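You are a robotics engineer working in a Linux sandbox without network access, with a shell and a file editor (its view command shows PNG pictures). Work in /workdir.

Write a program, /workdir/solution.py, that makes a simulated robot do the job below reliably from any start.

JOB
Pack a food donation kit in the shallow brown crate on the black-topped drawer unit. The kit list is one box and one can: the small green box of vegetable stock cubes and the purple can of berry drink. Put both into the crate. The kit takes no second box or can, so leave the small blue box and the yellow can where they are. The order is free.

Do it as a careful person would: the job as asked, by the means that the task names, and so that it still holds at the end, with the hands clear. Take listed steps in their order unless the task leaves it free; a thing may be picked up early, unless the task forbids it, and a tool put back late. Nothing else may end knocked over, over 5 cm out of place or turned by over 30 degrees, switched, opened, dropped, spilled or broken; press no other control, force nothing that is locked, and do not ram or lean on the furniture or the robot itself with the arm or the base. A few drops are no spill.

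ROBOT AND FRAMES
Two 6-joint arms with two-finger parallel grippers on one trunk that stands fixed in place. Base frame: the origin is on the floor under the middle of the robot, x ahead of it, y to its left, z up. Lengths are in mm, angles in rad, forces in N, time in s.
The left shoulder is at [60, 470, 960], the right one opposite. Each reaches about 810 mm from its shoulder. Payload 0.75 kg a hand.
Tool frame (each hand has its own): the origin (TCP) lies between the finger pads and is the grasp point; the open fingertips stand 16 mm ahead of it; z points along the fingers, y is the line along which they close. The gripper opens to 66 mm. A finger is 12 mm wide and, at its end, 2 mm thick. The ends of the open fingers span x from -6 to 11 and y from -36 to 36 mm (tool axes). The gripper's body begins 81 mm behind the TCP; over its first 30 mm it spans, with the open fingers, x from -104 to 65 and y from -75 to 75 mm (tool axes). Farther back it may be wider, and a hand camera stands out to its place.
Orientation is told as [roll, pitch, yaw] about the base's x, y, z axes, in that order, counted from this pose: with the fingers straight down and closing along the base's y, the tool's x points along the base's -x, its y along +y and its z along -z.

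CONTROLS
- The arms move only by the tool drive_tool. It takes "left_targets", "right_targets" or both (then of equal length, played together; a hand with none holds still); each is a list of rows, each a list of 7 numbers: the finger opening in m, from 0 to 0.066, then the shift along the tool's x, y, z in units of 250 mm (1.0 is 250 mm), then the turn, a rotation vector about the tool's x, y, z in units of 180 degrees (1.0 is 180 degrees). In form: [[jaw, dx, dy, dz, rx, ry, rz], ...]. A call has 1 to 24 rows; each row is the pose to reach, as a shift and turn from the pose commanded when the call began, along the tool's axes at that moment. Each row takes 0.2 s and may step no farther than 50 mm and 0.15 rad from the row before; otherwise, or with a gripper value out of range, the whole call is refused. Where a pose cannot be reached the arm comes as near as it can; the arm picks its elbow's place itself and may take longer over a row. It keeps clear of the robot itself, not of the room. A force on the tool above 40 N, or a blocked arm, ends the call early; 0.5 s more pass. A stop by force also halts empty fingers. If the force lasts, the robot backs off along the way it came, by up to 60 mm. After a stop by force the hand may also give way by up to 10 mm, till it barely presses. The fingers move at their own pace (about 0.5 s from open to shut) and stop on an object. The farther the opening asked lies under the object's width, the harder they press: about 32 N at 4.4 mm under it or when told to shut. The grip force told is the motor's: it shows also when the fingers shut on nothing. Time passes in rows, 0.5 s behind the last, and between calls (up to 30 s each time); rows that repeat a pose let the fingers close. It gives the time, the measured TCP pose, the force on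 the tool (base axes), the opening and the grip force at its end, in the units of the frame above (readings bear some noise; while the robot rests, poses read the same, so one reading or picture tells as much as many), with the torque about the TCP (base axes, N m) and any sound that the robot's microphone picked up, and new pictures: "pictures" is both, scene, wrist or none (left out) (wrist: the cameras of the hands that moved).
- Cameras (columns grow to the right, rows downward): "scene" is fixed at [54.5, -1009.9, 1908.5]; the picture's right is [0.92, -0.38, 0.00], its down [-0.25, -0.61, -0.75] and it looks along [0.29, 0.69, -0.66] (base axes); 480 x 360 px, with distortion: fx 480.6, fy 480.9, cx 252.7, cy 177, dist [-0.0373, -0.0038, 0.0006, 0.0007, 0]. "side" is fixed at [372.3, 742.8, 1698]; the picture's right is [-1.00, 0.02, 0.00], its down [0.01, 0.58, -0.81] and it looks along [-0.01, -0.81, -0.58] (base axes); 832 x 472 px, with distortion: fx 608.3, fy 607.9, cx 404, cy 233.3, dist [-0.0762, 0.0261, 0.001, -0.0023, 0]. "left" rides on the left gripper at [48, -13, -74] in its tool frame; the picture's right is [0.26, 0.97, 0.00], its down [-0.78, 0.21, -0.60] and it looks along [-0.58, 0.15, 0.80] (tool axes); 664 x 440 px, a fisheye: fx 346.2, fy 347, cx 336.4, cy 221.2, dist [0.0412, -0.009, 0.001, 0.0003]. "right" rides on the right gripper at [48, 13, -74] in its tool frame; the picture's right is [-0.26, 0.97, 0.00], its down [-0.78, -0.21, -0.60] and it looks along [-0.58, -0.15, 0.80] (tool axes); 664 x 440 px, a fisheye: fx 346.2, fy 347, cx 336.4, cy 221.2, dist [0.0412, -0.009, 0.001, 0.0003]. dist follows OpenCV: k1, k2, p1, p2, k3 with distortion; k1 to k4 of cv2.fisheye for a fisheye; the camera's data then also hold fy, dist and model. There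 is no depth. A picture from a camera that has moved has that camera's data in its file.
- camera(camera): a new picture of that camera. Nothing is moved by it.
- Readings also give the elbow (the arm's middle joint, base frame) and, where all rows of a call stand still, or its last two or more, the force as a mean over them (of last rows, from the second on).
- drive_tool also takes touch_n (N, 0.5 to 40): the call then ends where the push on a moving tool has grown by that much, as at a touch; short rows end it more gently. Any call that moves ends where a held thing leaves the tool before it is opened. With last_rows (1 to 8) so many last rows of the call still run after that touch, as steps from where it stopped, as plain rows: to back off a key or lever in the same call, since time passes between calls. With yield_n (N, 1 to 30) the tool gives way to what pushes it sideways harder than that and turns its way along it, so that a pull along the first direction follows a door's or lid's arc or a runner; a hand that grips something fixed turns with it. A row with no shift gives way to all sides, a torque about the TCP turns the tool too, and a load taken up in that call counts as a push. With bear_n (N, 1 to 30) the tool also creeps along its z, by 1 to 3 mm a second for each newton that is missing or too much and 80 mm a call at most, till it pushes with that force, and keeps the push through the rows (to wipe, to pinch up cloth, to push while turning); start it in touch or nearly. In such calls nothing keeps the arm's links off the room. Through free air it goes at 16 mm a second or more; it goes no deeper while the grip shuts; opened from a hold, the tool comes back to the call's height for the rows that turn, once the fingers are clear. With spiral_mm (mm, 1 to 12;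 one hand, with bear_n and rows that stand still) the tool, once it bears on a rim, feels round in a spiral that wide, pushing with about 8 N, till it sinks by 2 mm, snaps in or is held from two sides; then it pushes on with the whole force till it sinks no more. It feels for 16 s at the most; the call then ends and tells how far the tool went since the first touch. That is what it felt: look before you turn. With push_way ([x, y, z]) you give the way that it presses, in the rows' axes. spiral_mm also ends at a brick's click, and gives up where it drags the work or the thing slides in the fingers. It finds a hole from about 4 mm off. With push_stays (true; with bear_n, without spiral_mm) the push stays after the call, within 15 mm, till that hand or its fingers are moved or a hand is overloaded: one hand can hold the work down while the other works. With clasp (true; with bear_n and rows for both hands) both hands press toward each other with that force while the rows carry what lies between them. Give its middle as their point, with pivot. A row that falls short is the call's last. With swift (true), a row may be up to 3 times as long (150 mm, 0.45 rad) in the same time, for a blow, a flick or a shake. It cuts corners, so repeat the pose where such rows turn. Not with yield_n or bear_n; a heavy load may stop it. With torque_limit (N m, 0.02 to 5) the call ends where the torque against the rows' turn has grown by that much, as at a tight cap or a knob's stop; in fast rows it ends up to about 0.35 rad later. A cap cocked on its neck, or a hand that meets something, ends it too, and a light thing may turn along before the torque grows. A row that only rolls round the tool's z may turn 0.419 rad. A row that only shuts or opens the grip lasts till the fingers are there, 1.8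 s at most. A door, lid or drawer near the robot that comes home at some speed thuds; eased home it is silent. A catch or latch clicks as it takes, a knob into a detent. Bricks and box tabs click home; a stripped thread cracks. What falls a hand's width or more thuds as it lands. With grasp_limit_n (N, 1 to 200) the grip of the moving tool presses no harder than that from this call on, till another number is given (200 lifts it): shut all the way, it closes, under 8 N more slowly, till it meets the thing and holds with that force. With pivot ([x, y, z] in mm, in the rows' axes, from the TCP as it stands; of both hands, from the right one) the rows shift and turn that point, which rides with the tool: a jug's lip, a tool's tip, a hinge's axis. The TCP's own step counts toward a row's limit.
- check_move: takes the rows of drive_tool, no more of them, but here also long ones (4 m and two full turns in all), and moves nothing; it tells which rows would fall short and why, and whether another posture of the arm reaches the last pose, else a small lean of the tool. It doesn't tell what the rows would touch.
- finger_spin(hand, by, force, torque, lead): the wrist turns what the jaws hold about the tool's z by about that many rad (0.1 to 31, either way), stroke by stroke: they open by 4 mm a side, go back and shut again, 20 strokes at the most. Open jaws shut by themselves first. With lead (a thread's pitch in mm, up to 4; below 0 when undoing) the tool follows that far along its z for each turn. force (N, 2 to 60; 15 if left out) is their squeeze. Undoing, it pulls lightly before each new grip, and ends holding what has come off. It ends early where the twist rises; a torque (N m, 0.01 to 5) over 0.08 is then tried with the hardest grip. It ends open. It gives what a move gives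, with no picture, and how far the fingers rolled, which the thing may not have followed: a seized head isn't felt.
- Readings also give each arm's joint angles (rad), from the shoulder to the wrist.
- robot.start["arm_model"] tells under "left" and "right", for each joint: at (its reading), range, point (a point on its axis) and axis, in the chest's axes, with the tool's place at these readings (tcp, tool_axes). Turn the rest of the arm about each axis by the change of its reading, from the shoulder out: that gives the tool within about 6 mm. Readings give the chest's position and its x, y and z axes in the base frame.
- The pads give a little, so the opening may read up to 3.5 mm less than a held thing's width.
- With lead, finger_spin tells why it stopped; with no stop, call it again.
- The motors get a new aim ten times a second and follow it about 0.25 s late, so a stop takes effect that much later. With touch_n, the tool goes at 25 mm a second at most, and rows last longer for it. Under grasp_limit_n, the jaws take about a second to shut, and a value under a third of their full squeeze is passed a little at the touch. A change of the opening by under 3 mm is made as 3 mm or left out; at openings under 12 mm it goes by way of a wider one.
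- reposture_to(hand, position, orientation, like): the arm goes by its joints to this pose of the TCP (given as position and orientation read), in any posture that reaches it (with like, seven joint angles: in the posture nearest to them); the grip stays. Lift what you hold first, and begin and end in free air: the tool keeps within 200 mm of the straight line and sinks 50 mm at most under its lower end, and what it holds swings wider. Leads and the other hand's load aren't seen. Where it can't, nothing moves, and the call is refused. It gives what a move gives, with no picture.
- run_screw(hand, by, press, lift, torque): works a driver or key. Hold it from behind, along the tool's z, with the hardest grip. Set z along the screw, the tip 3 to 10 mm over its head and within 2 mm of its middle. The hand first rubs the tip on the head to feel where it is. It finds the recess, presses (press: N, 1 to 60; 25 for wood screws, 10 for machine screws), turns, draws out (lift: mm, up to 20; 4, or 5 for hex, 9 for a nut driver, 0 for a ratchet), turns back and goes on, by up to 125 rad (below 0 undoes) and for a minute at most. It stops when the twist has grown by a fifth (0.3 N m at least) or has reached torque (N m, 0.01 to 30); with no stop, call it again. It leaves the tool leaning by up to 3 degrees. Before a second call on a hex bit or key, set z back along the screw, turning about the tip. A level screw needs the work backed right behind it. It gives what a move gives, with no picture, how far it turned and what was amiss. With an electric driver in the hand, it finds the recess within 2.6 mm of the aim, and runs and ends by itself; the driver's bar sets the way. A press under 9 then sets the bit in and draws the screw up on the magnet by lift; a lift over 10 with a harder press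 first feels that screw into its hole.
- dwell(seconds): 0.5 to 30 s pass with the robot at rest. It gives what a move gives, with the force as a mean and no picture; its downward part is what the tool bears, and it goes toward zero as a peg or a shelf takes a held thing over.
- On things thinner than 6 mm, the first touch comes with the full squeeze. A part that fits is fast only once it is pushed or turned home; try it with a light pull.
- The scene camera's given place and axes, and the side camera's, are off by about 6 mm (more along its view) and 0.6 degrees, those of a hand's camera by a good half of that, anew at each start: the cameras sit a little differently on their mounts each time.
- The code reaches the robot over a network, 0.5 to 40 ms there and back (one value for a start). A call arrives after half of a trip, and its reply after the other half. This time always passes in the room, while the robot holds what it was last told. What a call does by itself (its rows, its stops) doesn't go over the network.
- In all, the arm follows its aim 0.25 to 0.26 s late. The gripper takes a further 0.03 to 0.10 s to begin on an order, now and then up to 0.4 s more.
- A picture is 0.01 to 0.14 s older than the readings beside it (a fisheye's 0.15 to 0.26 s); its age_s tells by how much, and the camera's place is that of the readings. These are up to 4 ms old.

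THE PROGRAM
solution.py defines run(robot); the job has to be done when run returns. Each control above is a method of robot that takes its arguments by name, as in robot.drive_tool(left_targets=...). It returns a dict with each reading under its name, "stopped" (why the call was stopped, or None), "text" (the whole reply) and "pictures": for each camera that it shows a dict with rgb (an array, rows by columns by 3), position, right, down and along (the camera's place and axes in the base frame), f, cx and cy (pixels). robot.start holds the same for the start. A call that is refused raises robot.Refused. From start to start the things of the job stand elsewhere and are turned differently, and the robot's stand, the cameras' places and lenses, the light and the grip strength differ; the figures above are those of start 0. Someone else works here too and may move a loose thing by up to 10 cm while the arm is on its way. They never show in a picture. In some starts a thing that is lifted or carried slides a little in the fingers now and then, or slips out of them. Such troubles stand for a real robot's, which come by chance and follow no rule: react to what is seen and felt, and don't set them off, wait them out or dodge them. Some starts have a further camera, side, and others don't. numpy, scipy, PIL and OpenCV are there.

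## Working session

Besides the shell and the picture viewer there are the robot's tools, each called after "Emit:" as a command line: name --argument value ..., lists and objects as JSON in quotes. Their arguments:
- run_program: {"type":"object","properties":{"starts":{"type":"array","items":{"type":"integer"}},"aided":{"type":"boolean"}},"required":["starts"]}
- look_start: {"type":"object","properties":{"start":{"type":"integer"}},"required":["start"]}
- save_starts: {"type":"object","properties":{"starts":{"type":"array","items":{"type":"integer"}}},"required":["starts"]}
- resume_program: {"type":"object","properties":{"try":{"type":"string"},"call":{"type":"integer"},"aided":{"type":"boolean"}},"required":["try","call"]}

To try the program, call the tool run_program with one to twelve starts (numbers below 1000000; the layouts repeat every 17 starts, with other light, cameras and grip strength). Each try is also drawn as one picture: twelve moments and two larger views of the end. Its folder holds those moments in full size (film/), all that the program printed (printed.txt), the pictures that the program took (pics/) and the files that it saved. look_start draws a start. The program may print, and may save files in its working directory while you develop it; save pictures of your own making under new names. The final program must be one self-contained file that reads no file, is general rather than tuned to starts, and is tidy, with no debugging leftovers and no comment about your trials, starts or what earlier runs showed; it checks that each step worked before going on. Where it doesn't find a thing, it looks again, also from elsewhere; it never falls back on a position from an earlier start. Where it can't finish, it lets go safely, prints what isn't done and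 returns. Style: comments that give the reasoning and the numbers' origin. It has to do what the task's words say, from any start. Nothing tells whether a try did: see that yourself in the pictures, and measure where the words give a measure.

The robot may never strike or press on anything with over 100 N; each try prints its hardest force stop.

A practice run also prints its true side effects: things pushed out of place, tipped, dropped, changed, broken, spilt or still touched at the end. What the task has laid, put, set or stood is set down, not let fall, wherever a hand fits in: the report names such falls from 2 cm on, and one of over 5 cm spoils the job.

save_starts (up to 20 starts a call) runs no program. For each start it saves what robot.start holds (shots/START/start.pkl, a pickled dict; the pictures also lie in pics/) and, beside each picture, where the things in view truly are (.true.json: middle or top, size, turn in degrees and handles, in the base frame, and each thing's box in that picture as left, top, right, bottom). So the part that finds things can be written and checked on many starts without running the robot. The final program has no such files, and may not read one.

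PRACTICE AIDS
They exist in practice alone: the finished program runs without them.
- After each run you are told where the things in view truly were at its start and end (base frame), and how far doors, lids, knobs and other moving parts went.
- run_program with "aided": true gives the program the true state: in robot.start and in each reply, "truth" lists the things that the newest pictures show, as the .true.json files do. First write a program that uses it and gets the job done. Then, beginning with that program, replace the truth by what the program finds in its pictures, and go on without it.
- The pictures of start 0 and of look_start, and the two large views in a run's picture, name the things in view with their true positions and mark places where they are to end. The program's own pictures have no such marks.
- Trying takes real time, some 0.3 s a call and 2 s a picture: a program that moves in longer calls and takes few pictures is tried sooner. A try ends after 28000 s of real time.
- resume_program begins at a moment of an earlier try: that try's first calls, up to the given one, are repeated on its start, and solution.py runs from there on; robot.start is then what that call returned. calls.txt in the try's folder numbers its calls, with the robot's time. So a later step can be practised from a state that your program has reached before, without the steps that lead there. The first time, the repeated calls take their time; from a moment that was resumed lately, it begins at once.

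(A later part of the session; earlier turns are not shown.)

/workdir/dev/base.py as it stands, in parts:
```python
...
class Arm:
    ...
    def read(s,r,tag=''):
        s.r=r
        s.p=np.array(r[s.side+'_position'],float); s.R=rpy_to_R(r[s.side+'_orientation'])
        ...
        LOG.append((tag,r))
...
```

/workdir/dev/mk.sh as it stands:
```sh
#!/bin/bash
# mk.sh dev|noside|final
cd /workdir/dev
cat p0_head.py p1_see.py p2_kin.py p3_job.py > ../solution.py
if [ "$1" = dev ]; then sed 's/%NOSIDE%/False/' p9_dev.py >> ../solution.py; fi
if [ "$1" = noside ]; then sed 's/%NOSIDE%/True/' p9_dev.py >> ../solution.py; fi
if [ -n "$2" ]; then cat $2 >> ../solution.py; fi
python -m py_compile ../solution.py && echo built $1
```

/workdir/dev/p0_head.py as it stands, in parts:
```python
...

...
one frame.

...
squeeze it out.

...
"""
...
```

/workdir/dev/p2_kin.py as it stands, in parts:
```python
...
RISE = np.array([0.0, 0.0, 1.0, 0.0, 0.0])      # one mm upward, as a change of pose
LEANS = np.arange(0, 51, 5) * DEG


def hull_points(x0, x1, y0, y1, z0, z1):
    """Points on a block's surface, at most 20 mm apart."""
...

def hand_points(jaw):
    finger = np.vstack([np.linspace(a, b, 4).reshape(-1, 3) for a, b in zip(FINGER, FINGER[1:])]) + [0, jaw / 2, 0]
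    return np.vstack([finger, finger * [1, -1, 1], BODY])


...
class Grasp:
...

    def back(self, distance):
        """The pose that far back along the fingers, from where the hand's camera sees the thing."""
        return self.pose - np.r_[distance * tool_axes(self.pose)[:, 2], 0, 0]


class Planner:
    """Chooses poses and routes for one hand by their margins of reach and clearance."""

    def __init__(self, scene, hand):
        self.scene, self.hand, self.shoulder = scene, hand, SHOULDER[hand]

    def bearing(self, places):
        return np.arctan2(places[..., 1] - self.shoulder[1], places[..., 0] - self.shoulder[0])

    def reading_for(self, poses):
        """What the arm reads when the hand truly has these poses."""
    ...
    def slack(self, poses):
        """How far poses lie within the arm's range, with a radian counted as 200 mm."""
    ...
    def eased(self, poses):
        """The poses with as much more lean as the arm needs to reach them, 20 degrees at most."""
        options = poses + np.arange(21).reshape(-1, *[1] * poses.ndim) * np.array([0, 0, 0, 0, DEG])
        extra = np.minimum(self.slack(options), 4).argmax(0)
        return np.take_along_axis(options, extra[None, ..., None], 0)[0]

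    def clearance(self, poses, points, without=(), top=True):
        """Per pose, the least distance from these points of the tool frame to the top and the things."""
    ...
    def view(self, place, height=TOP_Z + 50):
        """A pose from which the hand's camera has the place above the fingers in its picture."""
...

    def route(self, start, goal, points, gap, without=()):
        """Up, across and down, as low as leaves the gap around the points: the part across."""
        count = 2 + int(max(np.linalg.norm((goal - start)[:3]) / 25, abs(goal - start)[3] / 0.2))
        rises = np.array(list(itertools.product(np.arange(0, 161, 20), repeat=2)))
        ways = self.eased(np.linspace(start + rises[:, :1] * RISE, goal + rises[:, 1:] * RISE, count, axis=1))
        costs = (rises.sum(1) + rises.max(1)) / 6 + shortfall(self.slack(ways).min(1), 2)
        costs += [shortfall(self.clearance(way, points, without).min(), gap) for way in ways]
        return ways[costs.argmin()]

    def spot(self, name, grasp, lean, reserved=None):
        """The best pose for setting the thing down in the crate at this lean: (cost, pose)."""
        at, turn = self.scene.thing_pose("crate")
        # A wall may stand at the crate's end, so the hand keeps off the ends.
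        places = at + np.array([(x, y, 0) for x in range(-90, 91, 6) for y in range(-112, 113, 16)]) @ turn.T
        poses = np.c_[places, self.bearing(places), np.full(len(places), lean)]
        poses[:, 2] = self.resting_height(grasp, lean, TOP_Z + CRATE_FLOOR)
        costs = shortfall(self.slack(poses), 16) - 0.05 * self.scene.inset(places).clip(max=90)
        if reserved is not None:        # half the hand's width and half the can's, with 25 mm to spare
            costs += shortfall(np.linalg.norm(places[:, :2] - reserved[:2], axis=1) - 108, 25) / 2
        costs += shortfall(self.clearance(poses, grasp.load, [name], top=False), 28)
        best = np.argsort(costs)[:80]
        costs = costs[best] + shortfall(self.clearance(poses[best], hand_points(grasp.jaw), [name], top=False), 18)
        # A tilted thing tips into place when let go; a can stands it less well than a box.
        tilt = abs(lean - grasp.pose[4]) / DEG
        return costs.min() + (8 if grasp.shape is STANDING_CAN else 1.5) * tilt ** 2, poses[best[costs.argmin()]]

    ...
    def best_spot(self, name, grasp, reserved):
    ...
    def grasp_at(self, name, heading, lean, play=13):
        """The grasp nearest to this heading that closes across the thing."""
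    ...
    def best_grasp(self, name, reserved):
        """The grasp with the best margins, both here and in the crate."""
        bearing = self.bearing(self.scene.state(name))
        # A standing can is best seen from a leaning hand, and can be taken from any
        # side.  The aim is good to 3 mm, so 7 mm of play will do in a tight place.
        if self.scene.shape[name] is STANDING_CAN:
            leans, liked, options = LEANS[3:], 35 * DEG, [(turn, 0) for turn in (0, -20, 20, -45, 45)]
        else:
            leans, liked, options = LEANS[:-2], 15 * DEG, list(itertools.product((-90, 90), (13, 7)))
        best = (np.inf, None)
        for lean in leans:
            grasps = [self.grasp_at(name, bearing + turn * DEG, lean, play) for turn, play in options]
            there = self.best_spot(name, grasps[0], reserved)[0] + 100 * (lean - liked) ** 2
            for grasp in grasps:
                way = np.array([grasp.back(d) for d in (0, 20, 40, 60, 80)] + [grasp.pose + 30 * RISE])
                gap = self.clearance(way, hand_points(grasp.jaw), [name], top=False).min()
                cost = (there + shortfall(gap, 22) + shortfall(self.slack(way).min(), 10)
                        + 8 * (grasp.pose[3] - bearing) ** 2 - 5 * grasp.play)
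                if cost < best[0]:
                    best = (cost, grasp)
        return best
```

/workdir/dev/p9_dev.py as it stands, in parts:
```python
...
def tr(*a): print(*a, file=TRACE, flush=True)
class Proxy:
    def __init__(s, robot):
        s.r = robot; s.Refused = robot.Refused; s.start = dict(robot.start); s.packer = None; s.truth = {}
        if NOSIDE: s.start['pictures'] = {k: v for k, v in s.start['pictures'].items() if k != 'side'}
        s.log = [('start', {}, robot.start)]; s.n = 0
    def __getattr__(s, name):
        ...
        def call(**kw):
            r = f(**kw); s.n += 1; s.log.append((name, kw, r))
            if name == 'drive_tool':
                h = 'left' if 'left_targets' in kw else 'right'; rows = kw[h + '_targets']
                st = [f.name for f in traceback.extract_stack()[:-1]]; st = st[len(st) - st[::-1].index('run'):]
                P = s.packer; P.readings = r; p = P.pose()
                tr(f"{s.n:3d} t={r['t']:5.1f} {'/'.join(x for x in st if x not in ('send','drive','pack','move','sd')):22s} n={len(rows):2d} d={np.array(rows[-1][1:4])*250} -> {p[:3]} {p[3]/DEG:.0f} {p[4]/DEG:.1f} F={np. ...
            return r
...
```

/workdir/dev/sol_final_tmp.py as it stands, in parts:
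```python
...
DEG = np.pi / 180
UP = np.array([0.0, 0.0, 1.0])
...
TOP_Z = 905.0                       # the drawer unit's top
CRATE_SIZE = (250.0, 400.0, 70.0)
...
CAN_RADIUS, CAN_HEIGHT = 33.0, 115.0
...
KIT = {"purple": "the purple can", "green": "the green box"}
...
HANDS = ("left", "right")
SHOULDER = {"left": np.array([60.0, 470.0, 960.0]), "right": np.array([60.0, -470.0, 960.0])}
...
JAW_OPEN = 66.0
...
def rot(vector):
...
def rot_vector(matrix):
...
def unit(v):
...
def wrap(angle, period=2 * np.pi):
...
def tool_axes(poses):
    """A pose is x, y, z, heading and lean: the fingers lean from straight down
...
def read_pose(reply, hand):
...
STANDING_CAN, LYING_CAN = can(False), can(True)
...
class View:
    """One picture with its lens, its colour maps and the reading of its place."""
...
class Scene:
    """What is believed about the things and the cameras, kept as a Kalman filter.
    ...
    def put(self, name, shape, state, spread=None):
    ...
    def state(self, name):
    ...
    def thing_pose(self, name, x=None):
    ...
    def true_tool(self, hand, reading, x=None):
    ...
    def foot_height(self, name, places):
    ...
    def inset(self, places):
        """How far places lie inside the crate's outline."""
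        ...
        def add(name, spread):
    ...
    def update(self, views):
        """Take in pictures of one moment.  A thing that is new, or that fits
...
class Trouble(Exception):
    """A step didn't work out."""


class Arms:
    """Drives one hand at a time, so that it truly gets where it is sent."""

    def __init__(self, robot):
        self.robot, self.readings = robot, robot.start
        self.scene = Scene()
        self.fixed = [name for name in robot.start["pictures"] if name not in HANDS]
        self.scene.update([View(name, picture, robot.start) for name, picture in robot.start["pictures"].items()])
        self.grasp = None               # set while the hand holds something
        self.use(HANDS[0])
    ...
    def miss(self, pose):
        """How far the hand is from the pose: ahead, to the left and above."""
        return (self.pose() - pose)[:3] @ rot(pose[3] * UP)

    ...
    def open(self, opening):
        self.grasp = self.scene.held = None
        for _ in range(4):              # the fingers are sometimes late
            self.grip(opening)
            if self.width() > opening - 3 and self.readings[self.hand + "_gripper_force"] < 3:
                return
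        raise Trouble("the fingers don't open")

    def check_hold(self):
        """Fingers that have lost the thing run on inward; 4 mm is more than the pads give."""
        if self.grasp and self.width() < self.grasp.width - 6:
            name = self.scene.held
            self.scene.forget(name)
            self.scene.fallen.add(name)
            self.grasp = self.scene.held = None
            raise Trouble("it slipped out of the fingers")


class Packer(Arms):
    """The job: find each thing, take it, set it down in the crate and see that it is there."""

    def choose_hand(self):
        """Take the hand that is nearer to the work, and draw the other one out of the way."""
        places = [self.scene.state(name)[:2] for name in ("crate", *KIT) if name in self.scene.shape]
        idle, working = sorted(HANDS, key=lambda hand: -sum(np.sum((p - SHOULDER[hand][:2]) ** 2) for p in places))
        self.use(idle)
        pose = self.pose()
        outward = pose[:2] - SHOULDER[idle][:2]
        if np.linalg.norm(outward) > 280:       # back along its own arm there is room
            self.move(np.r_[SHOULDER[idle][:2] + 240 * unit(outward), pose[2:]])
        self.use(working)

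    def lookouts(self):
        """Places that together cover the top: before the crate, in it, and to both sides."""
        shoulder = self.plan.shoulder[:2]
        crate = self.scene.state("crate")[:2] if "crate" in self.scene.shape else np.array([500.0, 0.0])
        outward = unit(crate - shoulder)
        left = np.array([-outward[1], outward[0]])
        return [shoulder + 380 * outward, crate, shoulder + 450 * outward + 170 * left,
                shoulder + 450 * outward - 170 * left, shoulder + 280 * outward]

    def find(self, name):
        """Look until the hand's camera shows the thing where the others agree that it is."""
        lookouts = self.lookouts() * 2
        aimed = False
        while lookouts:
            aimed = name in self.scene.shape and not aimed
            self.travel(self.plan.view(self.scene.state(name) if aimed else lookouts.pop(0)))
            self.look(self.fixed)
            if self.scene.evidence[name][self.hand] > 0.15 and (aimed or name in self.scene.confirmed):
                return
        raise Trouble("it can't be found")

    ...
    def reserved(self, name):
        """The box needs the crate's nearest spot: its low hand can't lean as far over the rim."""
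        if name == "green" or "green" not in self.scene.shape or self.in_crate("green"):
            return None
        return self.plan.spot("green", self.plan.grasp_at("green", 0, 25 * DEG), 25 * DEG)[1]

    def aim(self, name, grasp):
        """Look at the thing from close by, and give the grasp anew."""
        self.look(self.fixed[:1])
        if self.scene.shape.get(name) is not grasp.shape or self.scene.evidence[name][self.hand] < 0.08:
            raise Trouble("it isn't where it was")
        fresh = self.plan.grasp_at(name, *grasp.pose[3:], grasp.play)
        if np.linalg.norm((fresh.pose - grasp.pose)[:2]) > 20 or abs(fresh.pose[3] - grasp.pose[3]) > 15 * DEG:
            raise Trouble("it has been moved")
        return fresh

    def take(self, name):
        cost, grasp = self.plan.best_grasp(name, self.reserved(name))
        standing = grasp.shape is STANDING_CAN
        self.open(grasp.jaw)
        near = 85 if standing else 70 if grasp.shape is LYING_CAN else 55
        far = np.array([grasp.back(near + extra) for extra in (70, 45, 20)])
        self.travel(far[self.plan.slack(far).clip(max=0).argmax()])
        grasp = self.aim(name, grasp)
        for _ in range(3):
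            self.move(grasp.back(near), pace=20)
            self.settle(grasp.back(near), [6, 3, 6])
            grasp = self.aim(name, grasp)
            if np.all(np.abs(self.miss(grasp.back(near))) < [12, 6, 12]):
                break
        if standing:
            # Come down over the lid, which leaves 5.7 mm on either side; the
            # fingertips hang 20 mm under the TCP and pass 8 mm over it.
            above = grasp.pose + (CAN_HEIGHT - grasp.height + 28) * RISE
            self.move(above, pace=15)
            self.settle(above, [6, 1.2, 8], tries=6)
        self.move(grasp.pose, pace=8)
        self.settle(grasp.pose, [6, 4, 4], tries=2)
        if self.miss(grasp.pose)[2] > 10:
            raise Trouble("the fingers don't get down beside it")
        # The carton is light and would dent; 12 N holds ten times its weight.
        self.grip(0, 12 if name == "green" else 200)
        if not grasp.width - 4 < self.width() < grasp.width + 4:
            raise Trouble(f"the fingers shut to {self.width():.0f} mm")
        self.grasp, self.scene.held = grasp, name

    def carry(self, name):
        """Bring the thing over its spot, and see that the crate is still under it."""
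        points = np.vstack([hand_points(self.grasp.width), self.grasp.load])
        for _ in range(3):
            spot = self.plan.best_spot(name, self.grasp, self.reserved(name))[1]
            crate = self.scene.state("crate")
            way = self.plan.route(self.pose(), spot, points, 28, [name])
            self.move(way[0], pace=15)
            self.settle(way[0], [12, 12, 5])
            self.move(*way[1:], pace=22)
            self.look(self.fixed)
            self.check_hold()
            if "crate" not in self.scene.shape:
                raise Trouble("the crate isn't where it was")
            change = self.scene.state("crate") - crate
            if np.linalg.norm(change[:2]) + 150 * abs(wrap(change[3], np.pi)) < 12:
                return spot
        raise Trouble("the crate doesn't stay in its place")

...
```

```bash
cd /workdir/dev && cp p2_kin.py p2_kin.v1 && cp p3_job.py p3_job.v1 && python - <<'E'
s=open('p2_kin.py').read()
a=s.index("    def route(self"); b=s.index("    def spot(self")
s=s[:a]+'''    def route(self, start, goal, points, gap, without=()):
        """The straight way from start to goal, raised where these points of the tool
        frame need it to keep the gap.  It begins over start and ends over goal."""
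        count = 2 + int(max(np.linalg.norm((goal - start)[:2]) / 20, abs(goal - start)[3] / 0.15))
        line, rises = np.linspace(start, goal, count), np.arange(0, 221, 10)
        sag = SAG * np.linalg.norm(line[:, :2] - self.shoulder[:2], axis=1, keepdims=True) * RISE
        gaps = [self.clearance(self.eased(line + rise * RISE) - sag, points, without) for rise in rises]
        needed = rises[np.minimum(gaps, gap).argmax(0)]
        # Be up one step early and stay up one step longer, on ramps of 45 degrees.
        apart = np.abs(np.subtract.outer(np.arange(count), np.arange(count)))
        return self.eased(line + (needed - 20 * (apart - 1).clip(0)).max(1, keepdims=True) * RISE)

'''+s[b:]
s=s.replace("extra = np.minimum(self.slack(options), 4).argmax(0)","extra = np.minimum(self.slack(options), 12).argmax(0)")
s=s.replace('''LEANS = np.arange(0, 51, 5) * DEG
''','''LEANS = np.arange(0, 51, 5) * DEG
# While it pulls up, the shoulder's friction holds the arm this angle under its command.
SAG = 0.055
''')
s=s.replace('''def hand_points(jaw):''','''def backed(pose, distance):
    """The pose that far back along the fingers."""
    return pose - np.r_[distance * tool_axes(pose)[:, 2], 0, 0]


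def hand_points(jaw):''')
a=s.index("\n    def back(self, distance):"); b=s.index("\n\nclass Planner:")
s=s[:a]+s[b:]
s=s.replace("grasp.back(d) for d","backed(grasp.pose, d) for d")
open('p2_kin.py','w').write(s)
E
cat > p3_job.py <<'E'


# ------------------------------------------------------------------ acting

class Trouble(Exception):
    """A step didn't work out."""


class Arms:
    """Drives one hand at a time, so that it truly gets where it is sent."""

    def __init__(self, robot):
        self.robot, self.readings = robot, robot.start
        self.commands = {hand: read_pose(robot.start, hand) for hand in HANDS}
        self.scene = Scene()
        self.fixed = [name for name in robot.start["pictures"] if name not in HANDS]
        self.scene.update([View(name, picture, robot.start) for name, picture in robot.start["pictures"].items()])
        self.grasp = None               # set while the hand holds something
        self.use(HANDS[0])

    def use(self, hand):
        self.hand, self.plan = hand, Planner(self.scene, hand)
        self.jaw = min(self.width(), JAW_OPEN)

    def width(self):
        return self.readings[self.hand + "_grip_width"]

    def pose(self):
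        at, axes = self.scene.true_tool(self.hand, read_pose(self.readings, self.hand))
        bearing = self.plan.bearing(at)
        heading = bearing + wrap(np.arctan2(-axes[0, 1], axes[1, 1]) - bearing)
        return np.r_[at, heading, np.arctan2(axes[:2, 2] @ [np.cos(heading), np.sin(heading)], -axes[2, 2])]

    def miss(self, pose):
        """How far the hand is from the pose: ahead, to the left and above."""
        return (self.pose() - pose)[:3] @ rot(pose[3] * UP)

    def look(self, cameras):
        self.readings = self.robot.dwell(seconds=0.5)       # pictures are up to 0.26 s old
        self.check_hold()
        if self.grasp:
            self.scene.put(self.scene.held, self.grasp.shape, self.pose()[:4] - [0, 0, self.grasp.height, 0])
        self.scene.update([View(name, self.robot.camera(camera=name)["pictures"][name], self.readings)
                           for name in (self.hand, *cameras)])

    def send(self, rows, **options):
        """One call of drive_tool; the rows are shifts and turns from the commanded pose."""
        targets = [[self.jaw / 1000, *map(float, np.r_[row[:3] / 250, row[3:] / np.pi])] for row in rows]
        self.readings = self.robot.drive_tool(**{self.hand + "_targets": targets}, **options)
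        at, axes = self.commands[self.hand]
        command = at + axes @ rows[-1][:3], axes @ rot(rows[-1][3:])
        measured, stopped = read_pose(self.readings, self.hand), self.readings["stopped"]
        self.commands[self.hand] = measured if stopped else command
        self.check_hold()
        if stopped:
            raise Trouble(f"the arm {stopped}")

    def steer(self, way, pace, lag=(0, np.eye(3))):
        """Lead the command through these poses at pace mm a row, ahead of them by the lag."""
        todo = [(at + lag[0], lag[1] @ axes) for at, axes in zip(*self.plan.reading_for(np.array(way)))]
        while todo:
            at, axes = self.commands[self.hand]
            rows = [np.zeros(6)]
            while todo and len(rows) <= 24:
                step = np.r_[(todo[0][0] - at) @ axes, rot_vector(axes.T @ todo[0][1])] - rows[-1]
                count = 1 + int(max(np.linalg.norm(step[:3]) / pace, np.linalg.norm(step[3:]) / 0.12))
                rows.append(rows[-1] + step / count)
                if count == 1:
                    todo.pop(0)
            self.send(rows[1:])

    def move(self, pose, pace=25):
        """Go straight to a pose nearby, making up for the lag that the arm has now."""
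        (at, axes), (commanded_at, commanded_axes) = read_pose(self.readings, self.hand), self.commands[self.hand]
        self.steer([pose], pace, (commanded_at - at, commanded_axes @ axes.T))

    def settle(self, pose, tolerance, tries=4):
        """Friction leaves the arm up to 30 mm short after it has turned back, so ask again."""
        for _ in range(tries):
            if np.all(np.abs(self.miss(pose)) <= tolerance):
                return
            self.move(pose)

    def travel(self, goal):
        """Bring the empty hand to a pose, keeping 25 mm off everything on the way."""
        way = self.plan.route(self.pose(), goal, hand_points(self.jaw), 25)
        self.steer(way, 35)

    def grip(self, opening, limit=200):
        self.jaw = opening
        self.send(np.zeros((3, 6)), grasp_limit_n=limit)

    def open(self, opening):
        self.grasp = self.scene.held = None
        for _ in range(4):              # the fingers are sometimes late
            self.grip(opening)
            if self.width() > opening - 3 and self.readings[self.hand + "_gripper_force"] < 3:
                return
        raise Trouble("the fingers don't open")

    def check_hold(self):
        """Fingers that have lost the thing run on inward, by more than the 3.5 mm that the pads give."""
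        if self.grasp and self.width() < self.grasp.width - 6:
            name = self.scene.held
            self.leave(name, self.grasp.shape)
            self.scene.confirmed.discard(name)
            self.scene.fallen.add(name)
            raise Trouble("it slipped out of the fingers")

    def leave(self, name, shape, spread=None):
        """From now on, expect the thing under the hand."""
        pose = self.pose()
        self.scene.put(name, shape, [*pose[:2], self.scene.foot_height(name, pose), pose[3]], spread)
        self.grasp = self.scene.held = None


class Packer(Arms):
    """The job: find each thing, take it, set it down in the crate and see that it is there."""

    def attempt(self, subject, step, *arguments):
        """Run a step, and tell whether it worked."""
        try:
            step(*arguments)
        except (Trouble, self.robot.Refused) as trouble:
            print(f"{subject}: {trouble}")
            return False
        return True

    def choose_hand(self):
        """Take the hand that is nearer to the work, and draw the other one out of the way."""
        places = [self.scene.state(name)[:2] for name in ("crate", *KIT) if name in self.scene.shape]
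        idle, working = sorted(HANDS, key=lambda hand: -sum(np.sum((p - SHOULDER[hand][:2]) ** 2) for p in places))
        self.use(idle)
        self.attempt("the idle arm", self.draw_back)
        self.use(working)

    def draw_back(self):
        """Bring the hand near its own shoulder, as high as it starts: there is room along its own arm."""
        pose, shoulder = self.pose(), self.plan.shoulder[:2]
        if np.linalg.norm(pose[:2] - shoulder) > 280 or pose[2] < TOP_Z + 200:
            self.travel(np.r_[shoulder + 240 * unit(pose[:2] - shoulder), TOP_Z + 255, self.plan.bearing(pose), 0])

    def lookouts(self):
        """Places that together cover the top: before the crate, in it, and to both sides."""
        shoulder = self.plan.shoulder[:2]
        crate = self.scene.state("crate")[:2] if "crate" in self.scene.shape else np.array([500.0, 0.0])
        outward = unit(crate - shoulder)
        left = np.array([-outward[1], outward[0]])
        return [shoulder + 380 * outward, crate, shoulder + 450 * outward + 170 * left,
                shoulder + 450 * outward - 170 * left, shoulder + 280 * outward]

    def find(self, name):
        """Look until the hand's camera shows the thing where the others agree that it is."""
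        lookouts = self.lookouts() * 2
        aimed = False
        while lookouts:
            aimed = name in self.scene.shape and not aimed
            self.travel(self.plan.view(self.scene.state(name) if aimed else lookouts.pop(0)))
            self.look(self.fixed)
            if self.scene.evidence[name][self.hand] > 0.15 and (aimed or name in self.scene.confirmed):
                return
        raise Trouble("it can't be found")

    def in_crate(self, name):
        if name not in self.scene.shape or "crate" not in self.scene.shape:
            return False
        at, turn = self.scene.thing_pose(name)
        return self.scene.inset(self.scene.shape[name].corners @ turn.T + at).min() > -2

    def reserved(self, name):
        """The box needs the crate's nearest spot: its low hand can't lean as far over the rim."""
        if name == "green" or "green" not in self.scene.shape or self.in_crate("green"):
            return None
        return self.plan.spot("green", self.plan.grasp_at("green", 0, 25 * DEG), 25 * DEG)[1]

    def aim(self, name, grasp):
        """Look at the thing from close by, and give the grasp anew."""
        self.look(self.fixed[:1])
        if self.scene.shape.get(name) is not grasp.shape or self.scene.evidence[name][self.hand] < 0.08:
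            raise Trouble("it isn't where it was")
        fresh = self.plan.grasp_at(name, *grasp.pose[3:], grasp.play)
        if np.linalg.norm((fresh.pose - grasp.pose)[:2]) > 20 or abs(fresh.pose[3] - grasp.pose[3]) > 15 * DEG:
            raise Trouble("it has been moved")
        return fresh

    def take(self, name):
        cost, grasp = self.plan.best_grasp(name, self.reserved(name))
        standing = grasp.shape is STANDING_CAN
        self.open(grasp.jaw)
        near = 85 if standing else 70 if grasp.shape is LYING_CAN else 55
        far = np.array([backed(grasp.pose, near + extra) for extra in (70, 45, 20)])
        self.travel(far[self.plan.slack(far).clip(max=0).argmax()])
        grasp = self.aim(name, grasp)
        for _ in range(3):
            self.move(backed(grasp.pose, near), 20)
            self.settle(backed(grasp.pose, near), [6, 3, 6])
            grasp = self.aim(name, grasp)
            if np.all(np.abs(self.miss(backed(grasp.pose, near))) < [12, 6, 12]):
                break
        if standing:
            # Come down over the lid, which leaves 5.7 mm on either side; the
            # fingertips hang 20 mm under the TCP and pass 8 mm over it.
            above = grasp.pose + (CAN_HEIGHT - grasp.height + 28) * RISE
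            self.move(above, 15)
            self.settle(above, [6, 1.2, 8], tries=6)
        self.move(grasp.pose, 8)
        self.settle(grasp.pose, [6, 4, 4], tries=2)
        if self.miss(grasp.pose)[2] > 10:
            raise Trouble("the fingers don't get down beside it")
        # The carton is light and would dent; 12 N holds ten times its weight.
        self.grip(0, 12 if name == "green" else 200)
        if not grasp.width - 4 < self.width() < grasp.width + 4:
            raise Trouble(f"the fingers shut to {self.width():.0f} mm")
        self.grasp, self.scene.held = grasp, name

    def carry(self, goal):
        """Bring the held thing over a pose; 15 mm of gap allow for the aim and for a slide in the fingers."""
        points = np.vstack([hand_points(self.grasp.width), self.grasp.load])
        way = self.plan.route(self.pose(), goal, points, 15, [self.scene.held])
        self.steer(way[:1], 15)
        self.steer(way[1:], 30)

    def bring(self, name):
        """Bring the thing over its spot at the rim's height, and see that the crate is still under it."""
        for _ in range(3):
            if "crate" not in self.scene.shape:
                raise Trouble("the crate isn't where it was")
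            spot = self.plan.best_spot(name, self.grasp, self.reserved(name))[1]
            crate = self.scene.state("crate")
            self.carry(spot + CRATE_SIZE[2] * RISE)
            self.look(self.fixed)
            change = self.scene.state("crate") - crate
            if np.linalg.norm(change[:2]) + 150 * abs(wrap(change[3], np.pi)) < 12:
                return spot
        raise Trouble("the crate doesn't stay in its place")

    def set_down(self, name, spot):
        """Lower the thing until it rests, let go, and draw the fingers off it."""
        grasp = self.grasp
        self.steer(self.plan.eased(spot + np.outer([60, 40], RISE)), 12)
        # In free air the hand never stays more than 10 mm over its command.
        for depth in range(-10, 21, 5):
            self.steer([spot - depth * RISE], 5)
            height = self.miss(spot)[2]
            if height < -2 or height + depth > 11:
                break
        if height > 30:
            raise Trouble("it doesn't get down to the floor")
        self.steer([self.pose()], 5)    # take the push off, or the hand drops on letting go
        self.leave(name, grasp.shape, [8, 8, 1, 8 * DEG])
        self.open(grasp.jaw)
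        self.withdraw([name])

    def withdraw(self, without=()):
        """Rise off whatever the fingers are near, and go back along them."""
        pose = self.pose()
        if pose[2] < TOP_Z + 170:
            way = self.plan.route(pose, backed(pose, 90), hand_points(self.jaw), 12, without)
            self.steer(way[:1], 10)
            self.steer(way[1:], 20)

    def back_off(self, name):
        if not self.grasp:
            self.open(max(self.jaw, 56))
            self.withdraw([name])

    def transfer(self, name):
        """Go on with the thing from wherever it is now."""
        if not self.grasp:
            if "crate" not in self.scene.confirmed:
                self.find("crate")
            self.find(name)
            if self.in_crate(name):
                self.packed.add(name)
                return
            self.take(name)
        self.set_down(name, self.bring(name))

    def put_back(self, name):
        self.carry(self.grasp.pose)
        self.set_down(name, self.grasp.pose)

    def pack(self, name):
        for _ in range(10):
            if not self.attempt(KIT[name], self.transfer, name):
                self.attempt(KIT[name], self.back_off, name)
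            if name in self.packed:
                return
        if self.grasp:
            self.attempt(KIT[name], self.put_back, name)

    def finish(self):
        self.draw_back()
        self.look(self.fixed)
        self.packed = {name for name in self.packed if self.in_crate(name)}


def run(robot):
    packer = Packer(robot)
    packer.packed = set()
    for _ in range(2):
        packer.choose_hand()
        for name in KIT:
            if name not in packer.packed:
                packer.pack(name)
        packer.attempt("the arm", packer.finish)
        if len(packer.packed) == len(KIT):
            print("Done: the purple can and the green box are in the crate.")
            return
    print("Not in the crate:", " and ".join(KIT[name] for name in KIT if name not in packer.packed))
E
sed -i "s/('send','drive','pack','move','sd')/('send','steer','pack','move','sd','attempt','transfer')/" p9_dev.py
python - <<'E'
s=open('/workdir/dev/p9_dev.py').read()
s=s.replace("""{p[4]/DEG:.1f} F=""","""{p[4]/DEG:.1f} e={read_pose(r,h)[0]-(P.commands[h][0]+P.commands[h][1]@np.array(rows[-1][1:4])*250)} F=""")
s=s.replace("d={np.array(rows[-1][1:4])*250} ","")
s=s.replace("'STOP ' + r['stopped']","'STOP ' + r['stopped'][:90]")
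open('/workdir/dev/p9_dev.py','w').write(s)
E
./mk.sh dev; grep -n -i -E "moved|someone|slip" ../runs/008_start7/calls.txt ../runs/008_start3/calls.txt | head -5; head -5 ../runs/008_start7/calls.txt | cut -c1-200
```

```text
built dev
1 5.5 s drive_tool
2 6.5 s dwell
3 6.6 s camera
4 6.6 s camera
5 6.6 s camera
```

Emit:
run_program --starts '[7,9,10,11,12,13]'

```text
start 7: the program ran to its end; ended at 87 s after 91 calls; force stops 0; side effects: none; picture: runs/009_start7/film.png
truly, at the start (base frame, mm): stock cube box middle [388.0, 183.0, 930.0], turned -30.0 degrees; onion tray middle [446.0, 406.0, 940.0], turned -94.0 degrees; drink can middle [398.0, 44.0, 962.0], turned 117.0 degrees; stock cube box middle [621.0, 139.0, 930.0], turned 57.0 degrees; drink can middle [494.0, 45.0, 962.0], turned 101.0 degrees; sticky note middle [445.0, 586.0, 1385.0], turned 0.0 degrees
truly, at the end (base frame, mm): stock cube box middle [524.0, 369.0, 934.0], turned -12.0 degrees; onion tray middle [447.0, 406.0, 940.0], turned -94.0 degrees; drink can middle [369.0, 435.0, 966.0], turned 169.0 degrees; stock cube box middle [621.0, 139.0, 930.0], turned 57.0 degrees; drink can middle [494.0, 45.0, 962.0], turned 101.0 degrees; sticky note middle [445.0, 586.0, 1385.0], turned 0.0 degrees; fridge door middle [327.0, 835.0, 1065.0], turned to 0.0 degrees (shut 0.0, open 100.0); top kitchen drawer middle [500.0, 287.0, 784.0], slid to 0.0 (shut 0.0, open 400.0)
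truly, parts that move: top kitchen drawer slides from 0 (shut) to 400 (open) mm: 0 at the start, 0 to 0 on the way, 0 at the end; second kitchen drawer slides from 0 (shut) to 400 (open) mm: 0 at the start, 0 to 0 on the way, 0 at the end; fridge door turns from 0 (shut) to 100 (open) degrees: 0 at the start, 0 to 0 on the way, 0 at the end; third kitchen drawer slides from 0 (shut) to 400 (open) mm: 0 at the start, 0 to 0 on the way, 0 at the end
Done: the purple can and the green box are in the crate.

start 9: the program ran to its end; ended at 298 s after 257 calls; force stops 0; side effects: none; picture: runs/009_start9/film.png
truly, at the start (base frame, mm): stock cube box middle [461.0, -273.0, 930.0], turned -45.0 degrees; onion tray middle [606.0, -140.0, 940.0], turned 47.0 degrees; drink can middle [371.0, -230.0, 962.0], turned -2.0 degrees; stock cube box middle [708.0, -385.0, 930.0], turned 58.0 degrees; drink can middle [606.0, -495.0, 962.0], turned 34.0 degrees
truly, at the end (base frame, mm): stock cube box middle [502.0, -107.0, 934.0], turned -142.0 degrees; onion tray middle [603.0, -142.0, 940.0], turned 47.0 degrees; drink can middle [546.0, -162.0, 942.0], turned 121.0 degrees; stock cube box middle [708.0, -385.0, 930.0], turned 58.0 degrees; drink can middle [606.0, -495.0, 962.0], turned 34.0 degrees
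truly, parts that move: top kitchen drawer slides from 0 (shut) to 400 (open) mm: 0 at the start, 0 to 0 on the way, 0 at the end; second kitchen drawer slides from 0 (shut) to 400 (open) mm: 0 at the start, 0 to 0 on the way, 0 at the end; third kitchen drawer slides from 0 (shut) to 400 (open) mm: 0 at the start, 0 to 0 on the way, 0 at the end
the purple can: it has been moved
the purple can: it slipped out of the fingers
the purple can: it has been moved
the purple can: it has been moved
the purple can: it has been moved
the purple can: it has been moved
the purple can: it has been moved
the purple can: it has been moved
the purple can: it has been moved
the purple can: it has been moved
the purple can: it doesn't get down to the floor
the purple can: it doesn't get down to the floor
the purple can: it doesn't get down to the floor
Done: the purple can and the green box are in the crate.

start 10: the program ran to its end; ended at 83 s after 82 calls; force stops 0; side effects: none; picture: runs/009_start10/film.png
truly, at the start (base frame, mm): stock cube box middle [349.0, -136.0, 930.0], turned 67.0 degrees; onion tray middle [607.0, -76.0, 940.0], turned -131.0 degrees; drink can middle [280.0, -249.0, 962.0], turned -45.0 degrees; stock cube box middle [436.0, -249.0, 930.0], turned 103.0 degrees; drink can middle [513.0, -346.0, 962.0], turned 174.0 degrees; top kitchen drawer middle [521.0, -186.0, 784.0], slid to 0.0 (shut 0.0, open 400.0)
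truly, at the end (base frame, mm): stock cube box middle [493.0, -38.0, 934.0], turned 45.0 degrees; onion tray middle [606.0, -77.0, 940.0], turned -131.0 degrees; drink can middle [597.0, -130.0, 966.0], turned -56.0 degrees; stock cube box middle [436.0, -249.0, 930.0], turned 103.0 degrees; drink can middle [513.0, -346.0, 962.0], turned 174.0 degrees
truly, parts that move: top kitchen drawer slides from 0 (shut) to 400 (open) mm: 0 at the start, 0 to 0 on the way, 0 at the end; second kitchen drawer slides from 0 (shut) to 400 (open) mm: 0 at the start, 0 to 0 on the way, 0 at the end; third kitchen drawer slides from 0 (shut) to 400 (open) mm: 0 at the start, 0 to 0 on the way, 0 at the end
Done: the purple can and the green box are in the crate.

start 11: the program ran to its end; ended at 115 s after 110 calls; force stops 0; side effects: none; picture: runs/009_start11/film.png
truly, at the start (base frame, mm): stock cube box middle [477.0, -126.0, 930.0], turned -63.0 degrees; onion tray middle [646.0, -23.0, 940.0], turned -133.0 degrees; drink can middle [354.0, -194.0, 962.0], turned -79.0 degrees; stock cube box middle [544.0, -192.0, 930.0], turned -118.0 degrees; drink can middle [473.0, -306.0, 962.0], turned -168.0 degrees
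truly, at the end (base frame, mm): stock cube box middle [530.0, 15.0, 934.0], turned -134.0 degrees; onion tray middle [646.0, -23.0, 940.0], turned -133.0 degrees; drink can middle [623.0, -88.0, 966.0], turned -31.0 degrees; stock cube box middle [544.0, -192.0, 930.0], turned -118.0 degrees; drink can middle [473.0, -306.0, 962.0], turned -168.0 degrees
truly, parts that move: top kitchen drawer slides from 0 (shut) to 400 (open) mm: 0 at the start, 0 to 0 on the way, 0 at the end; second kitchen drawer slides from 0 (shut) to 400 (open) mm: 0 at the start, 0 to 0 on the way, 0 at the end; third kitchen drawer slides from 0 (shut) to 400 (open) mm: 0 at the start, 0 to 0 on the way, 0 at the end
the purple can: it has been moved
Done: the purple can and the green box are in the crate.

start 12: the program ran to its end; ended at 96 s after 86 calls; force stops 0; side effects: none; picture: runs/009_start12/film.png
truly, at the start (base frame, mm): stock cube box middle [404.0, -76.0, 930.0], turned -135.0 degrees; onion tray middle [612.0, 18.0, 940.0], turned -133.0 degrees; drink can middle [258.0, -166.0, 962.0], turned 41.0 degrees; stock cube box middle [530.0, -198.0, 930.0], turned 43.0 degrees; drink can middle [423.0, -293.0, 962.0], turned -166.0 degrees
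truly, at the end (base frame, mm): stock cube box middle [522.0, 32.0, 934.0], turned -132.0 degrees; onion tray middle [612.0, 18.0, 940.0], turned -133.0 degrees; drink can middle [633.0, -76.0, 966.0], turned 39.0 degrees; stock cube box middle [530.0, -198.0, 930.0], turned 43.0 degrees; drink can middle [423.0, -293.0, 962.0], turned -166.0 degrees
truly, parts that move: top kitchen drawer slides from 0 (shut) to 400 (open) mm: 0 at the start, 0 to 0 on the way, 0 at the end; second kitchen drawer slides from 0 (shut) to 400 (open) mm: 0 at the start, 0 to 0 on the way, 0 at the end; third kitchen drawer slides from 0 (shut) to 400 (open) mm: 0 at the start, 0 to 0 on the way, 0 at the end
Done: the purple can and the green box are in the crate.

start 13: the program ran to its end; ended at 97 s after 84 calls; force stops 0; side effects: none; picture: runs/009_start13/film.png
truly, at the start (base frame, mm): stock cube box middle [389.0, -86.0, 930.0], turned 131.0 degrees; onion tray middle [671.0, -117.0, 940.0], turned -129.0 degrees; drink can middle [291.0, -236.0, 962.0], turned 39.0 degrees; stock cube box middle [622.0, -389.0, 930.0], turned 59.0 degrees; drink can middle [450.0, -386.0, 962.0], turned 23.0 degrees
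truly, at the end (base frame, mm): stock cube box middle [553.0, -90.0, 934.0], turned -142.0 degrees; onion tray middle [671.0, -117.0, 940.0], turned -129.0 degrees; drink can middle [671.0, -174.0, 966.0], turned 20.0 degrees; stock cube box middle [622.0, -389.0, 930.0], turned 59.0 degrees; drink can middle [450.0, -386.0, 962.0], turned 23.0 degrees
truly, parts that move: top kitchen drawer slides from 0 (shut) to 400 (open) mm: 0 at the start, 0 to 0 on the way, 0 at the end; second kitchen drawer slides from 0 (shut) to 400 (open) mm: 0 at the start, 0 to 0 on the way, 0 at the end; third kitchen drawer slides from 0 (shut) to 400 (open) mm: 0 at the start, 0 to 0 on the way, 0 at the end
Done: the purple can and the green box are in the crate.
```

```bash
cd /workdir && cat > dev/tr.sh <<'E'
#!/bin/bash
# tr.sh run from to : compact trace
sed -n "${2:-1},${3:-400}p" /workdir/runs/$1/trace.txt | sed -E 's/ y:[^ ]+ b:[^ ]+//; s/\] \[[^]]*\] \[[^]]*\]$/]/; s/ +/ /g; s/\[ /[/g' | cut -c1-${W:-170}
E
chmod +x dev/tr.sh; dev/tr.sh 009_start9 1 75
```

```text
 LOOK c:608,-144,47(1.3/0.5/0.0/0.4) p:372,-234,5(0.3/0.5/0.0/0.4) g:462,-276,135(0.5/0.8/0.0/0.5) [0. 0. 0.]
 1 t= 2.9 find/travel n= 7 -> [322.1 -272. 1155. ] 37 4.4 e=[-2.3 -2.3 -0.6] F=[-8.6 -8. -8.8] w=65.9 g=0.1 
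 LOOK c:608,-143,47(1.0/1.3/0.4) p:371,-233,6(0.4/0.3/0.4) g:462,-275,136(1.0/0.5/0.5) [2.9 -1.6 -0.2]
 GRASP purple -4 [371.3 -233.1 983.4] [37.3 35. ] 66.0
 6 t= 6.2 take/open/grip n= 3 -> [320.4 -272.8 1157.1] 37 5.2 e=[-2. -1.4 -0.3] F=[-4.3 -4.8 -4.9] w=65.9 g=0.2 
 7 t= 8.1 take/travel n= 7 -> [302.4 -285.1 1108.1] 37 34.0 e=[1.8 1.8 -2.3] F=[9. 3.9 7.1] w=65.9 g=0.0 
 LOOK c:607,-143,47(0.7/1.3) p:372,-233,3(0.8/0.3) g:463,-275,135(1.2/0.5) [3.2 -2.4 -1.2]
 11 t= 10.8 take n= 4 -> [329.5 -264.6 1059.2] 37 35.8 e=[-1.6 -0.4 3.6] F=[-0.8 2.5 7.6] w=65.9 g=0.2 
 12 t= 11.5 take/settle n= 1 -> [333.2 -262.2 1052.9] 37 35.5 e=[-1.5 0.2 3.6] F=[-1.4 1. 6.9] w=65.9 g=0.1 
 LOOK c:608,-143,47(0.7/1.3) p:333,-166,16(0.8/0.2) g:463,-276,135(1.2/0.5) [3.5 -2.8 -1.5]
 16 t= 14.1 back_off/open/grip n= 3 -> [333. -262.9 1051.5] 37 35.3 e=[-1.6 0.1 2.2] F=[-0.7 -0.1 4.4] w=65.9 g=0.0 
 17 t= 14.8 back_off/withdraw n= 1 -> [332.9 -263.1 1051.2] 37 35.3 e=[-0.1 -0.2 -0.3] F=[0.1 -2.8 -1.8] w=65.9 g=0.1 
 18 t= 16.5 back_off/withdraw n= 6 -> [292.2 -294.2 1117.1] 37 34.1 e=[0.7 0.1 -7.9] F=[1.9 -0.2 -9.4] w=65.9 g=0.0 
 19 t= 18.3 find/travel n= 6 -> [291.4 -212.9 1153.5] 48 5.3 e=[-1.3 -2.8 -2.1] F=[-8.7 -10.1 -12. ] w=65.9 g=0.0 
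 LOOK c:608,-143,47(0.8/1.3/0.4) p:334,-167,15(0.5/0.2/0.4) g:463,-276,135(1.0/0.5/0.4) [3.5 -0.6 -0.1]
 GRASP purple -4 [333.6 -166.8 983.2] [47.9 35. ] 66.0
 24 t= 21.7 take/open/grip n= 3 -> [290.1 -210. 1152.9] 49 5.0 e=[-1.1 -1.5 -1.2] F=[-6.7 -9.5 -10.5] w=65.9 g=0.1 
 25 t= 23.6 take/travel n= 7 -> [274.7 -231.6 1107.4] 48 33.7 e=[0.7 1.3 -2.9] F=[6.6 7.6 7.5] w=65.9 g=0.0 
 LOOK c:608,-143,47(0.7/1.3) p:334,-167,15(0.9/0.2) g:464,-276,135(1.1/0.5) [3.7 -1.3 -1.8]
 29 t= 26.2 take n= 4 -> [299.2 -204.3 1060.5] 48 36.3 e=[-1.3 -0.4 4.5] F=[2.1 0.5 7.9] w=65.9 g=0.1 
 30 t= 27.0 take/settle n= 1 -> [300.4 -202.2 1051.8] 48 35.3 e=[-2. 0.2 3.4] F=[-2.6 -0.1 3.6] w=65.9 g=0.0 
 LOOK c:608,-143,47(0.5/1.3) p:333,-167,16(1.0/0.2) g:464,-276,136(1.1/0.5) [3.5 -1.8 -1.3]
 34 t= 29.6 take n= 4 -> [331.8 -170.3 1042.7] 48 34.0 e=[-3. -3.4 -2.8] F=[-9.1 -8. -4.1] w=65.9 g=0.1 
 35 t= 30.4 take/settle n= 1 -> [334.3 -167.2 1047.6] 48 34.7 e=[-1.9 -3.7 -3.5] F=[-6.8 -7.3 -6.1] w=65.9 g=0.0 
 36 t= 32.7 take n= 9 -> [335.7 -162.9 991.3] 48 35.8 e=[0.6 0.2 4.6] F=[0.8 1.7 7.7] w=65.9 g=0.2 
 37 t= 33.4 take/settle n= 1 -> [333.6 -165.2 983.5] 48 35.8 e=[1.1 1.8 4.9] F=[1.3 2.3 8.7] w=65.9 g=0.0 
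 38 t= 34.5 take/grip n= 3 -> [333.5 -165.3 983.2] 48 35.8 e=[1. 1.7 4.6] F=[-2.3 -1. 3. ] w=65.5 g=22.5 
 39 t= 36.0 bring/carry n= 4 -> [334.3 -166. 1014.6] 48 33.2 e=[0.8 -0.7 -18.8] F=[1.5 -0.7 -14.1] w=65.5 g=22.7 
 40 t= 38.2 bring/carry n=19 -> [398.1 -177.1 1098.4] 43 35.3 e=[-253.6 38.5 41. ] F=[-3. -2.6 -2.6] w=0.0 g=13.7 STOP stopped in row 6 (right hand): the held thing left 
 41 t= 39.9 back_off/open/grip n= 3 -> [398.2 -177.1 1098.7] 43 35.3 e=[0.1 0. 0.3] F=[-2.4 -2.4 -3.2] w=56.5 g=0.0 
 42 t= 41.8 find/travel n= 7 -> [352.5 -217.6 1156.7] 41 5.7 e=[-0.5 -1.4 1.2] F=[-10.9 -12.5 -14.4] w=56.5 g=0.1 
 LOOK c:609,-143,47(0.9/1.3/0.4) p:460,-243,139!1(0.8/0.2/0.3) g:497,-316,126(1.0/0.5/0.4) [1.6 -0. -0.9]
 GRASP purple 511 [459.7 -242.9 940.2] [-41.1 40. ] 66.0
 47 t= 46.8 take/open/grip n= 3 -> [352.7 -215.3 1157. ] 42 5.4 e=[-0.6 -1.7 1.7] F=[3. 1.8 1.1] w=65.9 g=0.1 
 48 t= 51.5 take/travel n=21 -> [391.4 -185.1 1049. ] -41 39.8 e=[-0.4 -1.4 1.5] F=[-7.9 -16. -5.4] w=65.9 g=0.1 
 LOOK c:608,-143,47(0.3/1.3) p:463,-219,238!1(0.2/0.0) g:497,-315,125(0.3/0.4) [1.4 0.7 0.9]
 52 t= 54.1 back_off/open/grip n= 3 -> [393.1 -185.1 1048. ] -42 37.8 e=[-0.2 -1. 1.8] F=[-7.1 -12.8 -4.9] w=65.9 g=0.0 
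 53 t= 54.9 back_off/withdraw n= 1 -> [394. -183.8 1046.7] -42 37.7 e=[0.9 1.3 -1.3] F=[6.3 8.6 4.7] w=65.9 g=0.1 
 54 t= 56.6 back_off/withdraw n= 6 -> [352.4 -149.3 1120. ] -42 37.8 e=[0.2 -1.3 0.9] F=[-7.8 -18.2 -10.6] w=65.9 g=0.0 
 55 t= 60.9 find/travel n=19 -> [410.9 -250.3 1157.8] 32 5.3 e=[-1.9 -0.2 2.3] F=[-15.1 -8.8 -14. ] w=65.9 g=0.1 
 LOOK c:608,-142,47(1.0/1.3/0.4) p:458,-241,138!1(0.7/0.1/0.2) g:497,-315,126(0.9/0.5/0.4) [-0.1 -0.1 -0.6]
 GRASP purple 534 [457.9 -241.1 940. ] [-42. 40.] 66.0
 60 t= 64.7 take/open/grip n= 3 -> [412.7 -250.5 1160. ] 33 7.4 e=[-1.6 -0.4 2.8] F=[-12.2 -7.5 -11.4] w=65.9 g=0.0 
 61 t= 69.1 take/travel n=19 -> [389.9 -182. 1049.4] -42 39.9 e=[-1.1 -1.1 2.2] F=[-8.4 -16.4 -6.6] w=65.9 g=0.1 
 LOOK c:608,-143,47(0.3/1.3) p:431,-217,319!1(0.3/-0.0) g:496,-314,126(0.3/0.4) [4.5 1.6 1. ]
 65 t= 71.7 back_off/open/grip n= 3 -> [389.4 -178.6 1045.8] -43 38.2 e=[-1. -0.6 2.7] F=[-7. -12.8 -4.8] w=65.9 g=0.0 
 66 t= 72.4 back_off/withdraw n= 1 -> [390.2 -177.2 1043.5] -43 38.1 e=[0.7 1.4 -2.3] F=[7.4 10. 4.8] w=65.9 g=0.1 
 67 t= 74.1 back_off/withdraw n= 6 -> [348.5 -141. 1116.3] -43 38.1 e=[-0.3 -0.4 -0.2] F=[-8. -19. -10.8] w=65.9 g=0.1 
 68 t= 78.9 find/travel n=21 -> [380.7 -249.5 1157.3] 34 5.6 e=[-1.4 0.7 1.7] F=[-13.8 -6.7 -13.8] w=65.9 g=0.0 
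 LOOK c:608,-142,47(1.0/1.3/0.4) p:459,-241,139!1(0.7/0.1/0.2) g:497,-314,126(1.0/0.5/0.4) [0.1 1.1 -0.1]
 GRASP purple 516 [458.5 -241.3 940. ] [-41.5 40. ] 66.0
 73 t= 83.0 take/open/grip n= 3 -> [384.9 -247.7 1159.4] 35 7.3 e=[-1.1 0.7 2.2] F=[-6.5 -2.9 -5.9] w=65.9 g=0.0 
 74 t= 87.3 take/travel n=19 -> [391.2 -182.4 1049.1] -41 39.8 e=[0.1 -0.6 1.9] F=[-7.8 -15.2 -6.7] w=65.9 g=0.1 
 LOOK c:608,-142,47(0.3/1.3) p:431,-216,320!1(0.3/-0.0) g:497,-314,125(0.3/0.4) [4.8 1.9 2. ]
 78 t= 90.0 back_off/open/grip n= 3 -> [390.3 -179.7 1044.9] -43 38.2 e=[0.3 -0.2 2.2] F=[-6.8 -12. -5.4] w=65.9 g=0.0 
 79 t= 90.7 back_off/withdraw n= 1 -> [391.4 -178. 1043.2] -43 38.1 e=[1.2 1.7 -1.7] F=[6.3 10.4 5.6] w=65.9 g=0.0 
 80 t= 92.5 back_off/withdraw n= 6 -> [350.1 -144.2 1116.6] -43 38.1 e=[0.7 -2.2 1. ] F=[-7.1 -18.5 -11.3] w=65.9 g=0.0 
 81 t= 96.8 find/travel n=19 -> [380.3 -250.9 1157.8] 34 5.7 e=[-1.8 -0.9 2.3] F=[-14.1 -7.5 -15.1] w=65.9 g=0.0 
 LOOK c:608,-141,47(1.0/1.3/0.4) p:459,-241,139!1(0.7/0.1/0.2) g:497,-314,126(1.0/0.5/0.4) [-0.4 1.6 0.2]
 GRASP purple 534 [458.7 -240.6 940. ] [-41.3 40. ] 66.0
 86 t=100.5 take/open/grip n= 3 -> [385.4 -248.4 1160.6] 35 7.2 e=[-1. -0.8 2.8] F=[-11.2 -7.8 -11.5] w=65.9 g=0.1 
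 87 t=104.8 take/travel n=19 -> [391.2 -181.9 1047.8] -41 39.9 e=[0.2 -0.7 0.6] F=[-7.7 -15.7 -6.3] w=65.9 g=0.0 
 LOOK c:608,-142,47(0.3/1.3) p:462,-214,245!1(0.2/0.0) g:497,-314,126(0.3/0.4) [3.7 2.8 1.7]
 91 t=107.4 back_off/open/grip n= 3 -> [390.6 -179.1 1044.3] -43 38.2 e=[0.4 -0.3 0.9] F=[-6.3 -12.1 -5.3] w=65.9 g=0.0 
 92 t=108.1 back_off/withdraw n= 1 -> [391.3 -177.8 1044. ] -43 38.1 e=[0.7 1.3 -0.3] F=[5. 8. 5.2] w=65.9 g=0.1 
 93 t=109.8 back_off/withdraw n= 6 -> [349.6 -142.6 1116.1] -42 38.2 e=[-0.1 -1.1 1. ] F=[-6.9 -18.8 -10.6] w=65.9 g=0.1 
 94 t=114.2 find/travel n=19 -> [409.8 -246.6 1157.7] 32 5.4 e=[-1.5 -0.2 2.2] F=[-15.9 -8.8 -15.4] w=65.9 g=0.0 
 LOOK c:609,-141,47(1.0/1.3/0.4) p:459,-240,138!1(0.7/0.1/0.2) g:497,-314,126(0.9/0.5/0.4) [-1. 0.6 0.1]
 GRASP purple 553 [458.7 -240.1 939.9] [-41.8 40. ] 66.0
 99 t=117.9 take/open/grip n= 3 -> [415.3 -246.3 1160.5] 33 7.2 e=[-1.1 -0.3 2.8] F=[-12. -8.5 -10.6] w=65.9 g=0.1 
100 t=122.2 take/travel n=19 -> [390.9 -181.6 1048.3] -41 40.0 e=[-0.7 -1.4 1.1] F=[-8.1 -14.1 -6.9] w=65.9 g=0.1 
 LOOK c:608,-142,47(0.3/1.3) p:464,-216,240!1(0.2/-0.0) g:498,-313,126(0.3/0.4) [4. 3.2 1.1]
104 t=124.8 back_off/open/grip n= 3 -> [390.5 -176.8 1045. ] -43 38.2 e=[-0.7 -0.8 1.8] F=[-6.8 -13.7 -5.4] w=65.9 g=0.0 
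105 t=125.5 back_off/withdraw n= 1 -> [391.2 -175.5 1042.4] -43 38.1 e=[0.7 1.4 -2.6] F=[7.5 11.5 4.9] w=65.9 g=0.0 
106 t=127.3 back_off/withdraw n= 6 -> [349.7 -139.3 1118.7] -43 38.0 e=[-0.1 -0.6 2.9] F=[-8.5 -19.4 -11.2] w=65.9 g=0.0 
```

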